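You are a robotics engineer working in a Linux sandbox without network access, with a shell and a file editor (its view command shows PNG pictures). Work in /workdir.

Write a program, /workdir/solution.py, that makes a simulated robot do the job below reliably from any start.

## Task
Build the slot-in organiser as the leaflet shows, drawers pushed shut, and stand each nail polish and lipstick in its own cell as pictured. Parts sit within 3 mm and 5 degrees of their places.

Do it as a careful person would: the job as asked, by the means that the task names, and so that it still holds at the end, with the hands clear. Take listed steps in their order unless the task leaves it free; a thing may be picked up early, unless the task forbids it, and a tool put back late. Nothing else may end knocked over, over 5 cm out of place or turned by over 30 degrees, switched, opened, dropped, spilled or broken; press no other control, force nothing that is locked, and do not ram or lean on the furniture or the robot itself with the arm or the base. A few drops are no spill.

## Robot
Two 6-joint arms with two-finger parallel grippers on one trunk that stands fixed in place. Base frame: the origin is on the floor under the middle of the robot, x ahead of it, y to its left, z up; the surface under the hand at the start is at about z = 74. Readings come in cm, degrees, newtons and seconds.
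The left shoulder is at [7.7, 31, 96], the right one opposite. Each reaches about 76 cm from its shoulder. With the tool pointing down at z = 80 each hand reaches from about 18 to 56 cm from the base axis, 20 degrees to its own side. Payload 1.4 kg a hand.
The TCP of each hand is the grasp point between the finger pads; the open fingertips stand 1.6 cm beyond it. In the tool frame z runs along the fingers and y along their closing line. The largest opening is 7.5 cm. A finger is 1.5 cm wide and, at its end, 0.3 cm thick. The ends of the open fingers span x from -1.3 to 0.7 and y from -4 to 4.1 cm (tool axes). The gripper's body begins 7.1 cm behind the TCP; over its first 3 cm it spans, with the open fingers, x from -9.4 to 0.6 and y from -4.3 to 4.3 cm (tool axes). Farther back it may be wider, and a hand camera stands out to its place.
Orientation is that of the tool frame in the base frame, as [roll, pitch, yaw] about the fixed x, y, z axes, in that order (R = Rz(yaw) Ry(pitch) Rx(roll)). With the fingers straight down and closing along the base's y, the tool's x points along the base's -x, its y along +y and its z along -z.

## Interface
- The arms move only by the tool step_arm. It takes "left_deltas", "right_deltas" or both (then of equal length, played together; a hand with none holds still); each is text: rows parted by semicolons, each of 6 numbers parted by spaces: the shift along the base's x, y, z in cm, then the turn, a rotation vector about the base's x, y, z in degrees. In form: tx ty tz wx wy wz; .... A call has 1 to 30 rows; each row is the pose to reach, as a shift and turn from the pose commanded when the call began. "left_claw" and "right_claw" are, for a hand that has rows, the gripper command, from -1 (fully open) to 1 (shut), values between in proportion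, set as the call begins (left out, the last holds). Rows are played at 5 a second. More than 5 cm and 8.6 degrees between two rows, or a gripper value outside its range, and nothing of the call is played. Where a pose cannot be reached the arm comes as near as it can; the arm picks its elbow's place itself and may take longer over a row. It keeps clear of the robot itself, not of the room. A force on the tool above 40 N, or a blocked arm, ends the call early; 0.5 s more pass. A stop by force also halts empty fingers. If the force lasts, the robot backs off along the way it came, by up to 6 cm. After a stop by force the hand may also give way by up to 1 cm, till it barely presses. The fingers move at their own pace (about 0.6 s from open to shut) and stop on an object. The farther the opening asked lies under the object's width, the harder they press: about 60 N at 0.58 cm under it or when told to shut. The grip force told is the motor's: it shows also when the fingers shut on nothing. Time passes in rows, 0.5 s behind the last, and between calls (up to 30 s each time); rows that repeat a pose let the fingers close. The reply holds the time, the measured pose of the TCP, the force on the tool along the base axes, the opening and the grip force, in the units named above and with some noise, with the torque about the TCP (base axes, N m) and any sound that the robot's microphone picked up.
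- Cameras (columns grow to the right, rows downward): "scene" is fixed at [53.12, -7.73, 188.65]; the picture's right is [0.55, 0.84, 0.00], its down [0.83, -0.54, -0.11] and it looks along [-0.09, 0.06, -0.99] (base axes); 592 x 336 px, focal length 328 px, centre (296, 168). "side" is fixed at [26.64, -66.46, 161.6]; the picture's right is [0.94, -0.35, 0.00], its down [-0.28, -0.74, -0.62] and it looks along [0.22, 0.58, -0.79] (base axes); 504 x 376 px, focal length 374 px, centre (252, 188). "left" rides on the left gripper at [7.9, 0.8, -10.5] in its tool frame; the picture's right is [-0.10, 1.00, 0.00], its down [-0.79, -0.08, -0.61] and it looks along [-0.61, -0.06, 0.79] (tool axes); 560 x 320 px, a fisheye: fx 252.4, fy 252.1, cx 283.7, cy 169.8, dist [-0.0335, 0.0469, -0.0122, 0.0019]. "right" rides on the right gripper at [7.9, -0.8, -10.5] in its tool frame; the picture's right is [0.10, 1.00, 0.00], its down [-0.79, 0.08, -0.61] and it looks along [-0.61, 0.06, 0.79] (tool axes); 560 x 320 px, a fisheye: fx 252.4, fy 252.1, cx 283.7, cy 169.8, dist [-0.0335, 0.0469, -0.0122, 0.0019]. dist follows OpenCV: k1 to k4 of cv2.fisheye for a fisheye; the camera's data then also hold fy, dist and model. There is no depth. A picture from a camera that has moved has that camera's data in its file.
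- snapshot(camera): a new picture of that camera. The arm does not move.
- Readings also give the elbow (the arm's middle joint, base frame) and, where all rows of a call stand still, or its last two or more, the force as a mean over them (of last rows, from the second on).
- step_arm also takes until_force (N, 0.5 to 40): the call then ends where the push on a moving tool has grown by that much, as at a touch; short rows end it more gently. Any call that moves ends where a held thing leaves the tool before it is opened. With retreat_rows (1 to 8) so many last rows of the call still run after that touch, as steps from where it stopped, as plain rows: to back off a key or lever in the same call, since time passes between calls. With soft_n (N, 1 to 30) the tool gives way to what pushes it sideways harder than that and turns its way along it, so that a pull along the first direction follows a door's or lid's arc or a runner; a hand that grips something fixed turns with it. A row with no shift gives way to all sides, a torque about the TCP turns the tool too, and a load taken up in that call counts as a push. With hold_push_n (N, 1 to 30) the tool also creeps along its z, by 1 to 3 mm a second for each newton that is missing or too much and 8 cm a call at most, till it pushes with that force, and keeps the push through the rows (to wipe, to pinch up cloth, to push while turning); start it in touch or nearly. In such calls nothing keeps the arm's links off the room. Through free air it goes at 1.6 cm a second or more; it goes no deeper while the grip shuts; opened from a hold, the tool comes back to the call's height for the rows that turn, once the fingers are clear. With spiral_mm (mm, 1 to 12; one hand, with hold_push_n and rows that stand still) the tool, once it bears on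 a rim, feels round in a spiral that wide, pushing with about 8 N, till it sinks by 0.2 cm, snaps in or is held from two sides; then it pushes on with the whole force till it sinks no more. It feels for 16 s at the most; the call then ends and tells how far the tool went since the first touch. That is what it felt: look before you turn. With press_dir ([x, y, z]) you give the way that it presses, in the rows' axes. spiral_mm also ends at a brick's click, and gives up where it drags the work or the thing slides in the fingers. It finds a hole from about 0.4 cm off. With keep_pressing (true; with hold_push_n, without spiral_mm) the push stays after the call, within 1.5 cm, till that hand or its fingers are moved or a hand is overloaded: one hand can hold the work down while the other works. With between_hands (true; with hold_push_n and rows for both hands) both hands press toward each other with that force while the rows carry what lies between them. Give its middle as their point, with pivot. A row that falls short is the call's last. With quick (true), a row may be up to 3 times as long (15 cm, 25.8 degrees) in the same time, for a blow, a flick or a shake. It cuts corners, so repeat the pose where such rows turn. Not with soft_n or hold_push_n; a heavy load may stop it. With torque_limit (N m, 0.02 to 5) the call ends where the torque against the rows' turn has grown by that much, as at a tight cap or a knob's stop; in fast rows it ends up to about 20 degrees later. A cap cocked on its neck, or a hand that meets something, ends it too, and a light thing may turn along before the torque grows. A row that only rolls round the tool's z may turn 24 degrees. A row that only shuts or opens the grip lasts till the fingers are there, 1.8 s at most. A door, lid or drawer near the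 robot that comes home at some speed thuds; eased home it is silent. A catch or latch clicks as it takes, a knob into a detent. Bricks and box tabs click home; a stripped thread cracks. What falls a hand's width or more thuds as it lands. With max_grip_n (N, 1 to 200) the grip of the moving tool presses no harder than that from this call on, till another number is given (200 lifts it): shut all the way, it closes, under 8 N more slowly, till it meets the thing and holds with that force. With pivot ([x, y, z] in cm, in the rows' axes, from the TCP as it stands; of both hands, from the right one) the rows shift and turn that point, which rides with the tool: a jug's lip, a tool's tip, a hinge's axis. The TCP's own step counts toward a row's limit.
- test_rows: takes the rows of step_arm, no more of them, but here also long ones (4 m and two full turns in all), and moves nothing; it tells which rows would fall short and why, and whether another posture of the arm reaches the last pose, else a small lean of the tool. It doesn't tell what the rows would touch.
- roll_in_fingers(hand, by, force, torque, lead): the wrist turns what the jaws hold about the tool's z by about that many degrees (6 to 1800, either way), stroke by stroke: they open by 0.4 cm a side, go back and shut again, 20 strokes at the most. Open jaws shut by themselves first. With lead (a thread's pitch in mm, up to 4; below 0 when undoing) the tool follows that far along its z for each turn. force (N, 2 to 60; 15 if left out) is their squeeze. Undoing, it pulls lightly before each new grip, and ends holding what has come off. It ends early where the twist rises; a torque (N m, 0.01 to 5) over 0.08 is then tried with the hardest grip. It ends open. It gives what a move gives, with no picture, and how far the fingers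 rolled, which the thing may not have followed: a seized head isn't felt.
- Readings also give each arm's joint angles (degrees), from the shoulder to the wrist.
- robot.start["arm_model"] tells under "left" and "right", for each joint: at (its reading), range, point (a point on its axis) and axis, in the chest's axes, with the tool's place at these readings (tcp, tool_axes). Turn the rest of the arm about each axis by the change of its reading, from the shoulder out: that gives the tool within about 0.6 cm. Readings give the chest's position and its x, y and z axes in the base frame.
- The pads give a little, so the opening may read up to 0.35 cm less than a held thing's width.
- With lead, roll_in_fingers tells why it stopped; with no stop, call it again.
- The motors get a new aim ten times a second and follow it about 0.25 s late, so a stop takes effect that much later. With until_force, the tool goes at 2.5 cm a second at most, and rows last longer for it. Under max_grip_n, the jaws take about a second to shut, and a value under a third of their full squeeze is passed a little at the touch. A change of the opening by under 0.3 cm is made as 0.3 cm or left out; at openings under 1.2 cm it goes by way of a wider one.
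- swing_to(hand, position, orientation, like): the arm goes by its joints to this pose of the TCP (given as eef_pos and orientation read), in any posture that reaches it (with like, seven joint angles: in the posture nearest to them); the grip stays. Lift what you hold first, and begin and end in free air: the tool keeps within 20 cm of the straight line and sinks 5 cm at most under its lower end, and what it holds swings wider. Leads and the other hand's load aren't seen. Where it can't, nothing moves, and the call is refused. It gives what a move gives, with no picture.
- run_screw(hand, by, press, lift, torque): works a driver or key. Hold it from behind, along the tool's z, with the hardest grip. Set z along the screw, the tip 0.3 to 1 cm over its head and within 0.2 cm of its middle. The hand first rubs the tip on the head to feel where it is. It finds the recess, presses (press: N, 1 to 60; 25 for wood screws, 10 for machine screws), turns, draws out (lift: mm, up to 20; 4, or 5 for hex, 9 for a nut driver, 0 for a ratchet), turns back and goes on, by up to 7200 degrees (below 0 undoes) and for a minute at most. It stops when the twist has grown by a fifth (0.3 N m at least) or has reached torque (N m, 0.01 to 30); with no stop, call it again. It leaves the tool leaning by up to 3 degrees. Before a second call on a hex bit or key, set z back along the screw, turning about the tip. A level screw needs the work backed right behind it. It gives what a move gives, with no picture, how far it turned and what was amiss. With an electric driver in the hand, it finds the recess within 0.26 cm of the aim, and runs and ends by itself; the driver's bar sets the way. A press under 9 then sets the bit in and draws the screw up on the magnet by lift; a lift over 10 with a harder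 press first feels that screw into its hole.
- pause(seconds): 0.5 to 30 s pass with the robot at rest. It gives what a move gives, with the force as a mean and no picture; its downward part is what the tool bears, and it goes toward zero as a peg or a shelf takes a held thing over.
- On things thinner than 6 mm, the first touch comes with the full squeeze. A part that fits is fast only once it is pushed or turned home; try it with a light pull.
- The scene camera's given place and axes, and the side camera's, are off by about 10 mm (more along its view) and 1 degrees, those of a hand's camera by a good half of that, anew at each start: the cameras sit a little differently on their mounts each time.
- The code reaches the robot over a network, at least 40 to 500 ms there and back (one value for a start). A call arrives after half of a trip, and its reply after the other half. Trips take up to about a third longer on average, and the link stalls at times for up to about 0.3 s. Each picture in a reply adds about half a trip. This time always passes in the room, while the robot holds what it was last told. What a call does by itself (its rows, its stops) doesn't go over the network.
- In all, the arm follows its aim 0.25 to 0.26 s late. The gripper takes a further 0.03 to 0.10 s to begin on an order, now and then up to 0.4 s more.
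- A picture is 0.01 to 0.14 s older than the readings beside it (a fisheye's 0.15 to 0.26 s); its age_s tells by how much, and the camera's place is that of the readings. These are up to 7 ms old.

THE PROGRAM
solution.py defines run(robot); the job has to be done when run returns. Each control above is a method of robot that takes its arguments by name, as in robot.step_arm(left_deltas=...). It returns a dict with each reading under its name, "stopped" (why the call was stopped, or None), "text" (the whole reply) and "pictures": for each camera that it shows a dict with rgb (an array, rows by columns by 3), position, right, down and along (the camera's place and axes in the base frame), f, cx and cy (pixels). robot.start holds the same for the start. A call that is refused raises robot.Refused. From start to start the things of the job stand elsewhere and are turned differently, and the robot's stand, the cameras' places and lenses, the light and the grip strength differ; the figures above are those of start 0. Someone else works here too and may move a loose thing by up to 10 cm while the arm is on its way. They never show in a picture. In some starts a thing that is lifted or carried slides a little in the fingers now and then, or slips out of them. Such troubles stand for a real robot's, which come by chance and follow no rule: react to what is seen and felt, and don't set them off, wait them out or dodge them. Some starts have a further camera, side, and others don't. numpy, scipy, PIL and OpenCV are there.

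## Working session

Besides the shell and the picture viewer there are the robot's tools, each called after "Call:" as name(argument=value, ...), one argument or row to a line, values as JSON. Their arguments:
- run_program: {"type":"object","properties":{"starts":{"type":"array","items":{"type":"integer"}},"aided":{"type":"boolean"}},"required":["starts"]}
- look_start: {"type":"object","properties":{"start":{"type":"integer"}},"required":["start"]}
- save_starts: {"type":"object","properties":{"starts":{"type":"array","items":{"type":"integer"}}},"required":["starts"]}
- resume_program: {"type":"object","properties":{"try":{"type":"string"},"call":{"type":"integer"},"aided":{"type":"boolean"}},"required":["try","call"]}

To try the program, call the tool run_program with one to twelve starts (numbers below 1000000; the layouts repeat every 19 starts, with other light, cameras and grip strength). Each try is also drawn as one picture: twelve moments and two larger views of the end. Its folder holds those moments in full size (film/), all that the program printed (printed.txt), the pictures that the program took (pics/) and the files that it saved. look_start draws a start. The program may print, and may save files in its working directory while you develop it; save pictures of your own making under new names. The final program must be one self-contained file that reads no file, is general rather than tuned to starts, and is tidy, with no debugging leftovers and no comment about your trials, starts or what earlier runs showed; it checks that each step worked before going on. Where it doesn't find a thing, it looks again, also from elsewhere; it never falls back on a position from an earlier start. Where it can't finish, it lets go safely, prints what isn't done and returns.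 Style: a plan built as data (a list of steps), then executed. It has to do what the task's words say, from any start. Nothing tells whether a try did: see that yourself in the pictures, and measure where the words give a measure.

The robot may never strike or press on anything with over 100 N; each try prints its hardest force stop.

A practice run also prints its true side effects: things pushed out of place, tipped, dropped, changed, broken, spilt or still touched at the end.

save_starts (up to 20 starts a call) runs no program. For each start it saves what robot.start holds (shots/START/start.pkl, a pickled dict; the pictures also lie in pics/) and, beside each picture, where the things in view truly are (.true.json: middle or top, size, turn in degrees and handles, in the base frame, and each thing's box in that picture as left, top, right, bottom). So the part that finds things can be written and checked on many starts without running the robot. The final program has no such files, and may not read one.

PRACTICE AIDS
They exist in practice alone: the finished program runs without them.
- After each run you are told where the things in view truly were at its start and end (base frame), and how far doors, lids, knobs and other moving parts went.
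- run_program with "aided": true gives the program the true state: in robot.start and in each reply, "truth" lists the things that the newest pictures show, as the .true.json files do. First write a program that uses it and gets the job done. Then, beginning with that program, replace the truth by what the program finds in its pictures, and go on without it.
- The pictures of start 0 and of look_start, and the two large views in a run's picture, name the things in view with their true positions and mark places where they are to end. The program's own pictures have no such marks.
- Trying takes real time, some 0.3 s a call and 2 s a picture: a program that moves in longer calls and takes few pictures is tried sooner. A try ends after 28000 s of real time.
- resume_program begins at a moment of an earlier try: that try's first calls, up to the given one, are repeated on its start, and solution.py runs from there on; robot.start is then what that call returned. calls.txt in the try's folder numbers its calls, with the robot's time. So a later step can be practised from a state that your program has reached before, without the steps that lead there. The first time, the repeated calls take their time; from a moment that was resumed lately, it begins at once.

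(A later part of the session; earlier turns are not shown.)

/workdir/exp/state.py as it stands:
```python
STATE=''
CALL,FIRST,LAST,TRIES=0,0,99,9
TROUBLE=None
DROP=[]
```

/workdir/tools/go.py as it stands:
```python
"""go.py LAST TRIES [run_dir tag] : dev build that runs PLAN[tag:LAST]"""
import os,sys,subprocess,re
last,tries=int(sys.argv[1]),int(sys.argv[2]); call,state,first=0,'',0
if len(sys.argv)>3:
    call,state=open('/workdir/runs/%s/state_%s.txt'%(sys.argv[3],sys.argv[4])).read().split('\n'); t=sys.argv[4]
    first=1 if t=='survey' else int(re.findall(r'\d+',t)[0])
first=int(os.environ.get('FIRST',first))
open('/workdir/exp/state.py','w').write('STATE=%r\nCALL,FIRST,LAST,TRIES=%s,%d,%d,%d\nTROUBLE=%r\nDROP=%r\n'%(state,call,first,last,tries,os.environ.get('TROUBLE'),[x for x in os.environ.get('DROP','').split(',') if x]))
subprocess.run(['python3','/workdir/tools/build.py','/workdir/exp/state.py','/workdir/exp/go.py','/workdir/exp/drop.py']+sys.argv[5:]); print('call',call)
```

```bash
cd /workdir; cat exp/go.py exp/drop.py; cat tools/build.py; ls runs/063_start233 runs/063_start222; sed -n 295,392p src/65_find.py
```

```text
_regroup0=regroup
def regroup(w,step,trouble,count=1):
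    import traceback
    if not isinstance(trouble,Failed): print('BUG',''.join(traceback.format_exception(type(trouble),trouble,trouble.__traceback__))[-500:])
    str(trouble)=='dropped' or print('F',NOW[0],'c%d'%w.robot.n,str(trouble)[:60]); dev('FAILED',trouble); mark(w,'f%d_%d'%(NOW[0],NOW[2])); NOW[2]+=1
    dev('##',NOW[0],NOW[1].action.__name__,*NOW[1].things,NOW[2])
    return _regroup0(w,step,trouble,count)
NOW=[0,None,0]
def run(robot):
    global ATTEMPTS
    robot=Logged(robot); ATTEMPTS=TRIES; e=None
    if STATE: robot.n=CALL; w=undump(robot,STATE)
    else: w=World(robot)
    if TROUBLE: e=Lost(w[TROUBLE]) if TROUBLE in w.things else Failed(TROUBLE)
    steps=list(enumerate(PLAN))[FIRST:LAST]
    while steps:
        k,s=steps.pop(0)
        NOW[:]=k,s,0; dev('##',k,s.action.__name__,*s.things,0)
        e=carry_out(w,s,e)
        if e:
            print('GAVE UP',k,e); dev('FAILED',e); mark(w,'end')
            if s.failing==STOP: return
            if s.failing==DEFER and LAST>90: steps.insert(-1,(k,s._replace(failing=SKIP)))
        else: mark(w,str(k+1))
    print('done to',LAST)

_travel0=travel; DROPPED=set()
def travel(world,arm,goal):
    x=arm.holds
    if not x or x.name in DROPPED or not any(k in x.name for k in DROP): return _travel0(world,arm,goal)
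    DROPPED.add(x.name); other=world.other(arm)
    poses=route(world,arm,goal,alone=not other.holds and not resting(other)); make_room(world,arm,poses)
    rows=paced(arm.aim,[arm.reading(T) for T in poses],3.0,7.0)
    rng=np.random.default_rng(int(abs(arm.read[0,3])*1000)); k=min(len(rows)-3,int(rng.choice([2,3,3,4,4,5,6,8,11])))
    world.play(arm,rows[:k]); dev('  DROP',x.name,k,f(x.centre,1))
    world.play(arm,rows[k:k+3],claw=float(1-2*(x.ways.width+1.0)/7.55)); world.grip(arm,0); arm.adrift=True
    raise Blocked('dropped')
"""build.py [experiment.py]: joins src/*.py (and a dev script) into solution.py"""
import sys,glob
s=''.join(open(f).read() for f in sorted(glob.glob('/workdir/src/*.py')))
if len(sys.argv)>1:
    s+='\n\n'+open('/workdir/tools/devlog.py').read()+open('/workdir/tools/devkit.py').read()
    for f in sys.argv[1:]: s+='\n'+open(f).read()
compile(s,'solution.py','exec')
open('/workdir/solution.py','w').write(s); print(len(s.split('\n')),'lines')
runs/063_start222:
L0006.jpg
L0008.jpg
L0010.jpg
L0012.jpg
L0014.jpg
L0016.jpg
L0019.jpg
L0024.jpg
L0030.jpg
L0033.jpg
L0036.jpg
L0041.jpg
L0047.jpg
L0049.jpg
L0052.jpg
L0058.jpg
L0064.jpg
L0067.jpg
L0069.jpg
L0077.jpg
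L0079.jpg
L0082.jpg
L0087.jpg
L0093.jpg
L0096.jpg
L0099.jpg
L0104.jpg
L0110.jpg
L0113.jpg
L0115.jpg
L0118.jpg
L0122.jpg
L0124.jpg
L0127.jpg
L0132.jpg
L0138.jpg
L0140.jpg
L0143.jpg
L0150.jpg
L0153.jpg
L0156.jpg
L0164.jpg
L0167.jpg
L0170.jpg
L0178.jpg
L0183.jpg
L0185.jpg
L0188.jpg
L0196.jpg
L0199.jpg
L0210.jpg
L0215.jpg
L0217.jpg
L0220.jpg
L0228.jpg
L0231.jpg
L0242.jpg
L0247.jpg
L0250.jpg
L0253.jpg
L0259.jpg
L0265.jpg
L0267.jpg
L0270.jpg
L0275.jpg
L0281.jpg
L0283.jpg
L0286.jpg
L0294.jpg
L0297.jpg
L0305.jpg
L0310.jpg
L0313.jpg
L0316.jpg
L0323.jpg
L0325.jpg
L0328.jpg
L0337.jpg
L0340.jpg
L0350.jpg
L0355.jpg
L0358.jpg
L0361.jpg
L0363.jpg
L0367.jpg
L0370.jpg
L0377.jpg
L0380.jpg
L0380w.jpg
L0390.jpg
L0390w.jpg
L0395.jpg
L0398.jpg
L0401.jpg
L0403.jpg
L0408.jpg
L0410.jpg
L0411.jpg
L0412.jpg
calls.txt
dev.txt
errs.txt
film
film.png
log.pkl
pics
printed.txt
solution.py
state_1.txt
state_10.txt
state_11.txt
state_12.txt
state_13.txt
state_2.txt
state_3.txt
state_4.txt
state_5.txt
state_6.txt
state_7.txt
state_8.txt
state_9.txt
state_end.txt
state_f13_0.txt
state_f13_1.txt
state_f13_2.txt
state_f13_3.txt
state_f13_4.txt
state_f13_5.txt
state_f13_6.txt
state_f13_7.txt
state_f2_0.txt

runs/063_start233:
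L0006.jpg
L0006w.jpg
L0008.jpg
L0010.jpg
L0012.jpg
L0014.jpg
L0016.jpg
L0019.jpg
L0026.jpg
L0029.jpg
L0031.jpg
L0039.jpg
L0042.jpg
L0045.jpg
L0052.jpg
L0054.jpg
L0056.jpg
L0060.jpg
L0067.jpg
L0069.jpg
L0072.jpg
L0080.jpg
L0083.jpg
L0091.jpg
L0096.jpg
L0098.jpg
L0101.jpg
L0108.jpg
L0111.jpg
L0122.jpg
L0127.jpg
L0130.jpg
L0133.jpg
L0140.jpg
L0143.jpg
L0146.jpg
L0157.jpg
L0162.jpg
L0164.jpg
L0167.jpg
L0176.jpg
L0179.jpg
L0187.jpg
L0192.jpg
L0194.jpg
L0197.jpg
L0202.jpg
L0208.jpg
L0211.jpg
L0214.jpg
L0223.jpg
L0226.jpg
L0236.jpg
L0241.jpg
L0243.jpg
L0246.jpg
L0248.jpg
L0252.jpg
L0255.jpg
L0262.jpg
L0265.jpg
L0275.jpg
L0280.jpg
L0283.jpg
L0286.jpg
L0288.jpg
L0292.jpg
L0295.jpg
L0303.jpg
L0306.jpg
L0313.jpg
L0318.jpg
L0321.jpg
L0324.jpg
L0331.jpg
L0334.jpg
L0343.jpg
L0348.jpg
L0351.jpg
L0354.jpg
L0361.jpg
L0364.jpg
L0367.jpg
L0370.jpg
L0379.jpg
L0384.jpg
L0387.jpg
L0390.jpg
L0397.jpg
L0400.jpg
L0409.jpg
L0414.jpg
L0417.jpg
L0420.jpg
L0427.jpg
L0429.jpg
L0432.jpg
L0441.jpg
L0444.jpg
L0450.jpg
L0456.jpg
L0462.jpg
L0466.jpg
L0468.jpg
L0471.jpg
L0478.jpg
L0481.jpg
L0484.jpg
L0490.jpg
L0494.jpg
L0496.jpg
L0499.jpg
L0506.jpg
L0509.jpg
L0512.jpg
L0518.jpg
L0524.jpg
L0528.jpg
L0531.jpg
L0533.jpg
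L0536.jpg
L0544.jpg
L0547.jpg
L0553.jpg
L0559.jpg
L0563.jpg
L0565.jpg
L0568.jpg
L0577.jpg
L0580.jpg
L0586.jpg
L0592.jpg
L0598.jpg
L0604.jpg
L0608.jpg
L0611.jpg
L0614.jpg
L0621.jpg
L0624.jpg
L0630.jpg
L0636.jpg
L0642.jpg
L0648.jpg
L0654.jpg
L0658.jpg
L0661.jpg
L0664.jpg
L0673.jpg
L0676.jpg
L0679.jpg
L0685.jpg
L0685w.jpg
L0691.jpg
L0691w.jpg
L0697.jpg
L0701.jpg
L0704.jpg
L0706.jpg
L0706w.jpg
L0708.jpg
L0711.jpg
L0715.jpg
L0718.jpg
L0722.jpg
L0724.jpg
L0726.jpg
L0728.jpg
L0730.jpg
L0732.jpg
L0734.jpg
L0736.jpg
L0738.jpg
L0740.jpg
L0742.jpg
L0744.jpg
L0746.jpg
L0748.jpg
L0750.jpg
L0750w.jpg
L0752.jpg
L0753.jpg
L0753w.jpg
L0755.jpg
L0758.jpg
L0760.jpg
L0765.jpg
L0767.jpg
L0769.jpg
L0771.jpg
L0773.jpg
L0775.jpg
L0777.jpg
L0779.jpg
L0781.jpg
L0783.jpg
L0785.jpg
L0787.jpg
L0789.jpg
L0791.jpg
L0793.jpg
L0793w.jpg
L0795.jpg
L0795w.jpg
L0796.jpg
L0796w.jpg
L0797.jpg
L0799.jpg
L0802.jpg
L0806.jpg
L0808.jpg
L0810.jpg
L0812.jpg
L0814.jpg
L0816.jpg
L0818.jpg
L0820.jpg
L0822.jpg
L0824.jpg
L0826.jpg
L0828.jpg
L0830.jpg
L0832.jpg
L0834.jpg
L0834w.jpg
L0836.jpg
L0836w.jpg
L0839.jpg
L0842.jpg
L0849.jpg
L0852.jpg
L0858.jpg
L0864.jpg
L0868.jpg
L0873.jpg
L0875.jpg
L0877.jpg
L0880.jpg
L0882.jpg
L0884.jpg
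L0886.jpg
L0889.jpg
L0891.jpg
L0893.jpg
L0895.jpg
L0897.jpg
L0899.jpg
L0901.jpg
L0903.jpg
L0905.jpg
L0907.jpg
L0907w.jpg
L0909.jpg
L0910.jpg
L0912.jpg
L0916.jpg
L0918.jpg
L0920.jpg
L0922.jpg
L0924.jpg
L0926.jpg
L0928.jpg
L0931.jpg
L0933.jpg
L0935.jpg
L0937.jpg
L0937w.jpg
L0939.jpg
L0941.jpg
L0943.jpg
L0945.jpg
L0947.jpg
L0949.jpg
L0951.jpg
L0951w.jpg
L0952.jpg
L0952w.jpg
L0954.jpg
L0958.jpg
L0960.jpg
L0962.jpg
L0964.jpg
L0966.jpg
L0968.jpg
L0971.jpg
L0974.jpg
L0976.jpg
L0978.jpg
L0980.jpg
L0980w.jpg
L0982.jpg
L0984.jpg
L0986.jpg
L0988.jpg
L0988w.jpg
L0990.jpg
L0992.jpg
L0992w.jpg
L0994.jpg
L0995.jpg
L0995w.jpg
L0996.jpg
calls.txt
dev.txt
errs.txt
film
film.png
log.pkl
pics
printed.txt
solution.py
state_1.txt
state_10.txt
state_11.txt
state_12.txt
state_13.txt
state_14.txt
state_15.txt
state_16.txt
state_17.txt
state_18.txt
state_19.txt
state_2.txt
state_20.txt
state_21.txt
state_22.txt
state_23.txt
state_24.txt
state_26.txt
state_27.txt
state_3.txt
state_4.txt
state_5.txt
state_6.txt
state_7.txt
state_8.txt
state_9.txt
state_end.txt
state_f24_0.txt
state_f24_1.txt
state_f24_2.txt
state_f25_0.txt
state_f26_0.txt
            return 0.0
        if isinstance(thing.shape, Round):
            return (np.ptp(mark, axis=0).sum() - np.ptp(plain, axis=0).sum()) / plain.mean(0).sum()
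        if thing.shape is DRAWER:
            gold = likeness("wood", mark).mean() - likeness("wood", plain).mean()
            return 0.0 if 0.08 < gold < 0.5 else gold - 0.2
        return 0.85 - np.median(mark[:, 0]) / np.median(plain[:, 0])


class Hunt:
    """The search for a thing that may lie in any way, in some pictures: for the poses at which its figure covers most
    of what has its colour, and little else."""

    def __init__(self, thing, searches, near=None, within=1e3):
        self.thing, self.searches, self.near, self.within = thing, searches, near, within
        self.middle, self.size = thing.shape.skin.mean(0), np.ptp(thing.shape.skin, axis=0)
        self.images = [(like, ~unknown - like) for like, unknown in (search.colouring(thing) for search in searches)]
        self.random, self.deck = np.random.default_rng(len(searches)), searches[0].world["deck"]
        self.levels = [TABLE] + [self.deck.T[2, 3] + DECK_FLOOR] * (PLACES[thing.name][0] == "deck" and bool(self.deck.on))

    def _lowest(self, poses):
        return (self.thing.shape.skin @ poses[:, 2, :3].T).min(0) + poses[:, 2, 3]

    def _middles(self, poses):
        return poses[:, :3, :3] @ self.middle + poses[:, :3, 3]

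    def _heights(self, poses):
        """How high poses are over the table, or over the deck that the thing belongs on."""
        over_deck = (np.abs(apply(inv(self.deck.T), self._middles(poses))[:, :2]) < DECK.hull[1, :2]).all(1)
        return self._lowest(poses) - np.where(over_deck, self.levels[-1], TABLE)

    def _strewn(self, search, pixels, level, count):
        """Poses at random on a level under some pixels, half of them with a face down."""
        angles = self.random.uniform(0, 360, (count, 3))
        angles[:, 1] = self.random.normal(0, 15, count)
        angles[::2, :2] = np.round(angles[::2, :2] / 90) * 90
        poses = np.tile(np.eye(4), (count, 1, 1))
        poses[:, :3, :3] = Rotation.from_euler("xyz", angles, degrees=True).as_matrix()
        poses[:, :3, 3] = -poses[:, :3, :3] @ self.middle
        heights = level + self.random.exponential(1.0, count) - self._lowest(poses)
        poses[:, :3, 3] += search.ground(self.random.choice(pixels, count), heights[:, None])
        return poses

    def _jittered(self, poses, blur, count):
        jitter = blur * self.random.normal(size=(count, 6)) * (self.random.random((count, 6)) < 0.6)
        steps, levers = np.tile(np.eye(4), (count, 1, 1)), np.sqrt(self.size @ self.size - self.size**2) / 2
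        steps[:, :3, :3] = Rotation.from_rotvec(jitter[:, 3:] / levers).as_matrix()
        steps[:, :3, 3] = self.middle - steps[:, :3, :3] @ self.middle + 0.7 * jitter[:, :3]
        return np.vstack([poses, poses[np.arange(count) % len(poses)] @ steps])

    def merits(self, poses, strict=1.0):
        """How well the figure at each pose fits; the stricter, the more its outline counts."""
        shape, total = self.thing.shape, 0
        for search, (like, unlike) in zip(self.searches, self.images):
            total += search.covered(shape, 0, poses, like - (0.3 + strict) * unlike) / np.sort(self.size)[1:].prod()
            for grown, image in ((-0.15, unlike), (0.45, like)) if strict > 0.3 else ():
                total -= 0.6 * strict * search.covered(shape, grown, poses, image) / self.size.sum()
        height = self._heights(poses)
        far = 0 if self.near is None else np.linalg.norm((self._middles(poses) - self.near)[:, :2], axis=1)
        return total / len(self.searches) - ramp(height, 0, -2) - 0.2 * ramp(height, 1.3, 9) - ramp(far / self.within, 0.5, 2)

    def _leaders(self, poses, strict, count):
        """The best poses that differ from each other."""
        R, marks, chosen = poses[:, :3, :3], self.merits(poses, strict), []
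        bulk = ((R * self.size**2) @ R.swapaxes(1, 2)).reshape(-1, 9) / (4 * self.size.max())
        traits = np.c_[self._middles(poses), bulk]
        while len(chosen) < count and np.isfinite(marks).any():
            chosen.append(np.argmax(marks))
            marks[np.linalg.norm(traits - traits[chosen[-1]], axis=1) < 1.2] = -np.inf
        return poses[chosen]

    def candidates(self):
        seeds = [(search, search.over_table(like > 0.5)) for search, (like, _) in zip(self.searches, self.images)]
        seeds = [(search, pixels) for search, pixels in seeds if len(pixels)]
        if not seeds:
            return []
        crowd = np.vstack([self._strewn(*seed, level, 5000 // len(seeds)) for level in self.levels for seed in seeds])
        crowd = crowd[self._heights(crowd) < 6.5]
        for blur, count in zip(np.geomspace(1.5, 0.12, 12), (40, 30, 24, 18, 14, 10, 8, 6, 5, 5, 4, 4)):
            crowd = self._jittered(self._leaders(crowd, min(1.0, 0.4 / blur), count), blur, 1000)
        return self._leaders(crowd, 1.0, 4)

    def judged(self, T):
        """The merit (2 at best) of a pose after it has been drawn onto the edges, and that pose."""
        last = self.searches[-1]
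        T, support = last.fitted(self.thing, T, self.searches[:-1])
        fills, shown = np.transpose([search.filling(self.thing, T) for search in self.searches])
        merit = support + fills @ shown / max(shown.sum(), 0.7) - last.world.implausible(self.thing, T)
        facing = [search.facing(self.thing, T) for search in self.searches if self.thing.name in POLISHES]
        return merit + np.mean(facing or 0), T

    def best(self, *earlier):
        """The best of the poses found and some earlier ones, with its merit, or None."""
        poses = list(self.candidates())
        if self.thing.name in POLISHES + DRAWERS:
            poses += [T @ about(self.middle, (180, 0, 0)) for T in poses]
        found = [self.judged(T) for T in poses + list(earlier)]
        return max(found, key=lambda each: each[0] + self.merits(each[1][None])[0], default=None)
```

```bash
cd /workdir; FIRST=25 TROUBLE="purple lipstick" python3 tools/go.py 99 9 063_start233 f24_2; head -c 20 runs/063_start233/state_f24_2.txt; echo; head -c 10 runs/063_start233/state_24.txt; echo; cat runs/063_start233/printed.txt | tail -30
```

```text
3634 lines
call 752
752
eJzsvHdUFcu3tguI
658
eJzsu3
F 24 c706 the purple lipstick is not where it was
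F 24 c711 the purple lipstick is not where it was
F 24 c752 the purple lipstick is nowhere to be seen
GAVE UP 24 the purple lipstick is nowhere to be seen
F 25 c795 the purple lipstick is nowhere to be seen
F 24 c909 the purple lipstick is nowhere to be seen
F 24 c951 the purple lipstick is nowhere to be seen
GAVE UP 24 the purple lipstick is nowhere to be seen
F 26 c994 the purple lipstick is nowhere to be seen
done to 99
```

Call:
resume_program(
  try="063_start233",
  call=752,
)

```text
start 233: the program ran to its end; ended at 2119 s after 336 calls; force stops 0; side effects: none; picture: runs/064_start233/film.png
truly, at the start (base frame, cm): organiser base middle [52.6, -8.7, 75.0], turned 80.0 degrees; back panel middle [63.7, 26.5, 77.5], turned -90.0 degrees; side panel middle [59.3, 32.8, 77.5], turned -90.0 degrees; side panel middle [59.3, 20.2, 77.5], turned -90.0 degrees; small drawer middle [49.2, -33.0, 76.7], turned -93.0 degrees; small drawer middle [49.2, -44.5, 76.7], turned 8.0 degrees; top deck middle [61.6, -39.7, 76.2], turned -93.0 degrees; long divider middle [54.9, 26.5, 76.0], turned -90.0 degrees; short divider middle [50.7, 32.5, 76.0], turned -90.0 degrees; short divider middle [50.7, 20.5, 76.0], turned -90.0 degrees; short divider middle [46.5, 26.5, 76.0], turned -90.0 degrees; teal nail polish middle [35.5, -29.2, 78.0], turned 152.0 degrees; yellow nail polish middle [40.7, -29.8, 78.5], turned -93.0 degrees; blue nail polish middle [40.0, -48.8, 78.5], turned -153.0 degrees; green nail polish middle [40.4, -35.6, 78.5], turned -93.0 degrees; red lipstick middle [37.9, 31.9, 78.2], turned -134.0 degrees
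truly, at the end (base frame, cm): organiser base middle [40.3, 0.4, 75.0], turned -90.0 degrees; back panel middle [44.0, 0.5, 77.8], turned -89.0 degrees; side panel middle [40.3, 9.4, 77.8], turned 0.0 degrees; side panel middle [40.4, -8.4, 77.8], turned 1.0 degrees; small drawer middle [38.7, -3.9, 77.8], turned -90.0 degrees; small drawer middle [38.7, 4.9, 77.8], turned -89.0 degrees; top deck middle [40.2, 0.5, 81.9], turned -89.0 degrees; long divider middle [40.2, 0.5, 82.7], turned -89.0 degrees; short divider middle [40.2, 4.9, 82.7], turned -179.0 degrees; short divider middle [40.3, -3.9, 82.7], turned 1.0 degrees; short divider middle [40.2, 0.5, 82.7], turned 1.0 degrees; teal nail polish middle [42.1, 7.2, 85.2], turned -130.0 degrees; yellow nail polish middle [42.2, 2.8, 85.2], turned 57.0 degrees; blue nail polish middle [42.2, -1.5, 85.2], turned -32.0 degrees; green nail polish middle [42.4, -5.8, 85.2], turned 117.0 degrees; red lipstick middle [38.2, 7.1, 84.9], turned 166.0 degrees
F 25 c752 the purple lipstick is not where it was
F 25 c791 the purple lipstick is nowhere to be seen
F 25 c834 the purple lipstick is nowhere to be seen
GAVE UP 25 the purple lipstick is nowhere to be seen
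F 26 c877 the purple lipstick is nowhere to be seen
F 25 c1005 the purple lipstick is nowhere to be seen
F 25 c1044 the purple lipstick is nowhere to be seen
GAVE UP 25 the purple lipstick is nowhere to be seen
F 27 c1086 the purple lipstick is nowhere to be seen
done to 99
```

```bash
cd /workdir; ls runs/064_start233 | tr '\n' ' '; echo; sed -n 1,80p runs/064_start233/dev.txt | cut -c1-200
```

```text
L0754.jpg L0757.jpg L0761.jpg L0763.jpg L0765.jpg L0767.jpg L0769.jpg L0771.jpg L0773.jpg L0775.jpg L0777.jpg L0779.jpg L0781.jpg L0783.jpg L0785.jpg L0787.jpg L0789.jpg L0789w.jpg L0791.jpg L0792.jpg L0792w.jpg L0794.jpg L0797.jpg L0799.jpg L0804.jpg L0806.jpg L0808.jpg L0810.jpg L0812.jpg L0814.jpg L0816.jpg L0818.jpg L0820.jpg L0822.jpg L0824.jpg L0826.jpg L0828.jpg L0830.jpg L0832.jpg L0832w.jpg L0834.jpg L0834w.jpg L0835.jpg L0835w.jpg L0837.jpg L0840.jpg L0842.jpg L0847.jpg L0849.jpg L0851.jpg L0853.jpg L0855.jpg L0857.jpg L0859.jpg L0861.jpg L0863.jpg L0865.jpg L0867.jpg L0869.jpg L0871.jpg L0873.jpg L0875.jpg L0875w.jpg L0877.jpg L0877w.jpg L0878.jpg L0878w.jpg L0879.jpg L0881.jpg L0884.jpg L0888.jpg L0890.jpg L0892.jpg L0894.jpg L0896.jpg L0898.jpg L0900.jpg L0902.jpg L0904.jpg L0906.jpg L0908.jpg L0910.jpg L0912.jpg L0914.jpg L0916.jpg L0916w.jpg L0918.jpg L0918w.jpg L0921.jpg L0924.jpg L0931.jpg L0934.jpg L0940.jpg L0946.jpg L0952.jpg L0958.jpg L0962.jpg L0967.jpg L0969.jpg L0971.jpg L0974.jpg L0976.jpg L0978.jpg L0981.jpg L0983.jpg L0986.jpg L0988.jpg L0990.jpg L0990w.jpg L0992.jpg L0994.jpg L0996.jpg L0999.jpg L1001.jpg L1003.jpg L1005.jpg L1006.jpg L1006w.jpg L1010.jpg L1012.jpg L1014.jpg L1016.jpg L1018.jpg L1020.jpg L1020w.jpg L1022.jpg L1024.jpg L1026.jpg L1028.jpg L1030.jpg L1030w.jpg L1032.jpg L1034.jpg L1036.jpg L1038.jpg L1040.jpg L1042.jpg L1044.jpg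 L1044w.jpg L1045.jpg L1045w.jpg L1047.jpg L1051.jpg L1053.jpg L1055.jpg L1057.jpg L1059.jpg L1061.jpg L1063.jpg L1065.jpg L1067.jpg L1069.jpg L1071.jpg L1071w.jpg L1073.jpg L1075.jpg L1077.jpg L1080.jpg L1082.jpg L1084.jpg L1086.jpg L1087.jpg L1087w.jpg calls.txt dev.txt errs.txt film film.png log.pkl pics printed.txt solution.py state_27.txt state_28.txt state_end.txt state_f25_0.txt state_f25_1.txt state_f25_2.txt state_f26_0.txt state_f27_0.txt 
## 25 fit_in purple lipstick 0
FAILED the purple lipstick is not where it was
== f25_0 call 752 cpu 3
## 25 fit_in purple lipstick 1
    c753 t1423 l n25 at[33.0 3.7 108.6] off[-0.00 0.00 -0.27 0.1 0.1 0.5] F[-1 -0 -0] w7.42/0
  L754 0.3s l[-0.92 -0.18 -0.05 -0.3 0.6 -0.4] | blupol 0.67/23 grepol 0.85/21 pinlip 0.85/17 yelpol 0.76/22 rigdiv 0.80/12 londiv 0.72/21 dec 0.96/133 middiv 0.62/13 redlip 0.74/19
     judged 0.01 c [40.6 1.3 85.2] tilt 19
     judged -0.88 c [41.9 1.2 82.4] tilt 95
     judged -0.75 c [42.1 1.3 83.7] tilt 77
     judged -0.20 c [41.3 1.4 84.6] tilt 112
     judged 0.10 c [38.0 -2.1 84.8] tilt 0
    c755 t1429 l n20 at[20.8 42.5 103.0] off[-0.12 -0.04 -0.09 0.1 -0.1 0.1] F[1 0 0] w7.42/0
    c756 t1434 r n23 at[33.1 -5.5 98.2] off[-0.04 -0.16 0.12 -0.0 0.1 -0.0] F[-0 -0 0] w7.46/0
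  L757 0.3s r[0.24 0.03 -0.01 0.9 -0.3 0.5] | blupol 0.88/38 grepol 0.92/39 pinlip 0.81/37 yelpol 0.69/32 rigdiv 0.97/28 londiv 0.71/29 dec 0.91/227 middiv 0.53/24 redlip 0.90/30
     judged 0.09 c [47.5 4.1 77.3] tilt 62
     judged 0.24 c [46.1 4.3 78.9] tilt 29
     judged -0.12 c [46.9 5.1 78.7] tilt 136
     judged -0.15 c [46.7 3.7 78.1] tilt 52
     judged 0.48 c [37.6 -1.5 84.6] tilt 4
  EXAMINED False purlip c[37.9 -2.3 84.9] yaw 31 tilt 0
    c758 t1441 r n19 at[21.1 -42.6 102.8] off[0.14 -0.08 -0.22 -0.1 -0.2 0.3] F[1 -0 1] w7.46/0
     judged -0.09 c [37.1 -2.2 82.9] tilt 94
     judged -0.08 c [37.8 -2.3 84.2] tilt 117
     judged 0.16 c [36.2 -3.2 85.1] tilt 161
     judged -0.16 c [36.9 -4.6 85.4] tilt 154
  find purple lipstick 0.16 [35.2 -3.8 88.6] yaw -143 tilt 161
    c760 t1446 r n20 at[33.1 -9.1 89.2] off[-0.03 -0.23 -0.08 -0.1 -0.1 -0.1] F[0 0 0] w7.46/0
  L761 0.2s r[-0.03 0.00 0.01 0.3 -0.3 -0.6] | bas 0.74/108 dec 0.85/173 middiv 0.50/8 pinlip 0.88/35 rigdiv 0.74/21 londiv 0.70/28 blupol 0.84/37
     judged 1.52 c [46.9 12.3 78.4] tilt 143
     judged 1.22 c [46.2 11.3 78.9] tilt 28
     judged 1.49 c [47.9 13.2 78.3] tilt 144
     judged 1.09 c [46.4 11.1 79.1] tilt 17
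  find purple lipstick 1.52 [47.2 14.5 81.3] yaw 123 tilt 143
    c762 t1451 l n16 at[42.5 21.1 100.9] off[0.00 0.10 -0.11 0.3 -0.0 0.1] F[-0 -1 0] w7.42/0
  L763 0.2s l[0.17 -0.49 -0.01 -0.6 -0.2 -0.5] | dec 0.85/138 rac 0.96/37 bas 0.55/21 teapol 0.85/29 oralip 0.29/18 londiv 0.74/21
     judged -0.57 c [42.2 1.1 84.2] tilt 73
     judged -0.61 c [41.7 1.1 85.5] tilt 54
     judged -0.40 c [40.6 1.5 85.6] tilt 30
     judged -0.70 c [41.5 1.4 85.2] tilt 130
     judged 0.00 c [47.0 12.3 78.4] tilt 143
    c764 t1455 l n12 at[38.2 12.5 94.1] off[0.01 -0.03 0.02 0.1 0.2 0.2] F[1 0 0] w7.42/0
  L765 0.2s l[-0.04 0.47 0.39 1.1 0.2 -0.6] | dec 0.92/121 rac 0.76/65 teapol 0.81/45 oralip 0.98/44 londiv 0.91/23
     judged -0.61 c [41.8 0.1 84.3] tilt 74
     judged -0.72 c [43.0 0.4 84.0] tilt 97
     judged -0.69 c [42.8 -0.9 84.0] tilt 103
     judged -0.67 c [41.4 1.4 84.9] tilt 61
     judged 0.00 c [47.0 12.3 78.4] tilt 143
  EXAMINED False purlip c[46.9 12.3 78.4] yaw 123 tilt 143
    c766 t1460 r n11 at[30.9 -23.8 91.0] off[0.16 -0.05 0.01 0.0 0.0 0.4] F[1 -1 1] w7.46/0
  L767 0.2s r[0.00 0.28 -0.31 0.0 0.2 -0.5] | tra 0.81/47 bas 0.77/79 dec 0.92/87 rigsid 0.93/8 bacpan 0.84/5
  find purple lipstick None
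    c768 t1463 l n10 at[48.3 7.4 94.2] off[-0.02 -0.09 -0.16 -0.0 -0.2 0.1] F[-1 -1 0] w7.42/0
  L769 0.2s l[0.10 -0.63 -0.12 -1.4 0.6 -0.6] | dec 0.95/243 middiv 0.32/18 rigdiv 1.00/4 rac 1.00/37 blupol 0.64/27
  find purple lipstick None
    c770 t1467 l n14 at[28.2 20.3 96.2] off[-0.09 -0.19 0.05 -0.2 0.3 0.3] F[1 -1 -0] w7.42/0
  L771 0.2s l[0.13 -0.28 0.06 -0.2 -0.0 -0.3] | rac 0.89/51 oralip 1.00/32 bas 0.76/47 dec 0.76/120 lefsid 1.00/4 londiv 0.75/11 redlip 0.78/40
     judged 0.05 c [48.8 -9.1 76.4] tilt 105
     judged 0.23 c [47.5 -8.7 77.4] tilt 73
     judged -0.26 c [48.8 -10.8 74.6] tilt 92
     judged -0.68 c [47.9 -8.2 75.4] tilt 100
  find purple lipstick 0.23 [44.3 -10.3 76.3] yaw -39 tilt 73
    c772 t1471 r n12 at[48.9 -22.3 90.6] off[-0.05 -0.08 0.08 0.0 0.2 -0.3] F[-2 -0 0] w7.46/0
  L773 0.2s r[0.06 0.17 -0.29 0.1 0.0 0.2] | tra 0.61/45 bas 0.98/55 dec 0.94/192 rigsid 0.88/10 bacpan 1.00/5 grepol 0.82/51 londiv 0.65/33 rigdiv 0.73/11
     judged -0.96 c [39.1 16.7 75.9] tilt 62
     judged -0.88 c [40.3 16.6 77.0] tilt 129
     judged 0.17 c [39.6 18.5 76.5] tilt 113
     judged 0.65 c [39.1 13.9 77.8] tilt 22
  find purple lipstick 0.65 [38.8 12.6 74.4] yaw 151 tilt 22
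    c774 t1476 l n15 at[50.6 29.9 93.8] off[-0.01 -0.12 -0.29 0.4 -0.1 0.1] F[-0 -0 0] w7.42/0
  L775 0.3s l[0.57 -0.69 0.58 -1.1 -0.8 -0.8] | rac 0.92/46 bas 0.79/52 dec 0.93/121 lefsid 0.94/7 bacpan 0.68/6 oralip 1.00/29 teapol 0.83/37
     judged 0.21 c [34.5 -17.6 75.5] tilt 84
     judged 0.40 c [35.2 -15.9 76.3] tilt 102
     judged 0.43 c [35.9 -13.4 76.7] tilt 127
     judged -0.59 c [34.9 -16.2 74.4] tilt 96
  find purple lipstick 0.40 [38.5 -17.4 77.1] yaw -115 tilt 102
    c776 t1480 r n13 at[30.1 -32.6 89.7] off[-0.03 -0.05 0.11 0.2 0.2 -0.2] F[0 0 -0] w7.46/0
  L777 0.0s r[-0.14 -0.51 -0.51 0.2 -0.1 -0.8] | tra 0.79/42
  find purple lipstick None
    c778 t1484 r n13 at[49.2 -39.9 90.7] off[0.05 -0.13 -0.04 -0.2 0.1 0.0] F[-1 -0 -2] w7.46/0
  L779 0.0s r[-0.13 0.11 -0.16 -0.3 -0.1 -0.3] | tra 1.00/58
```

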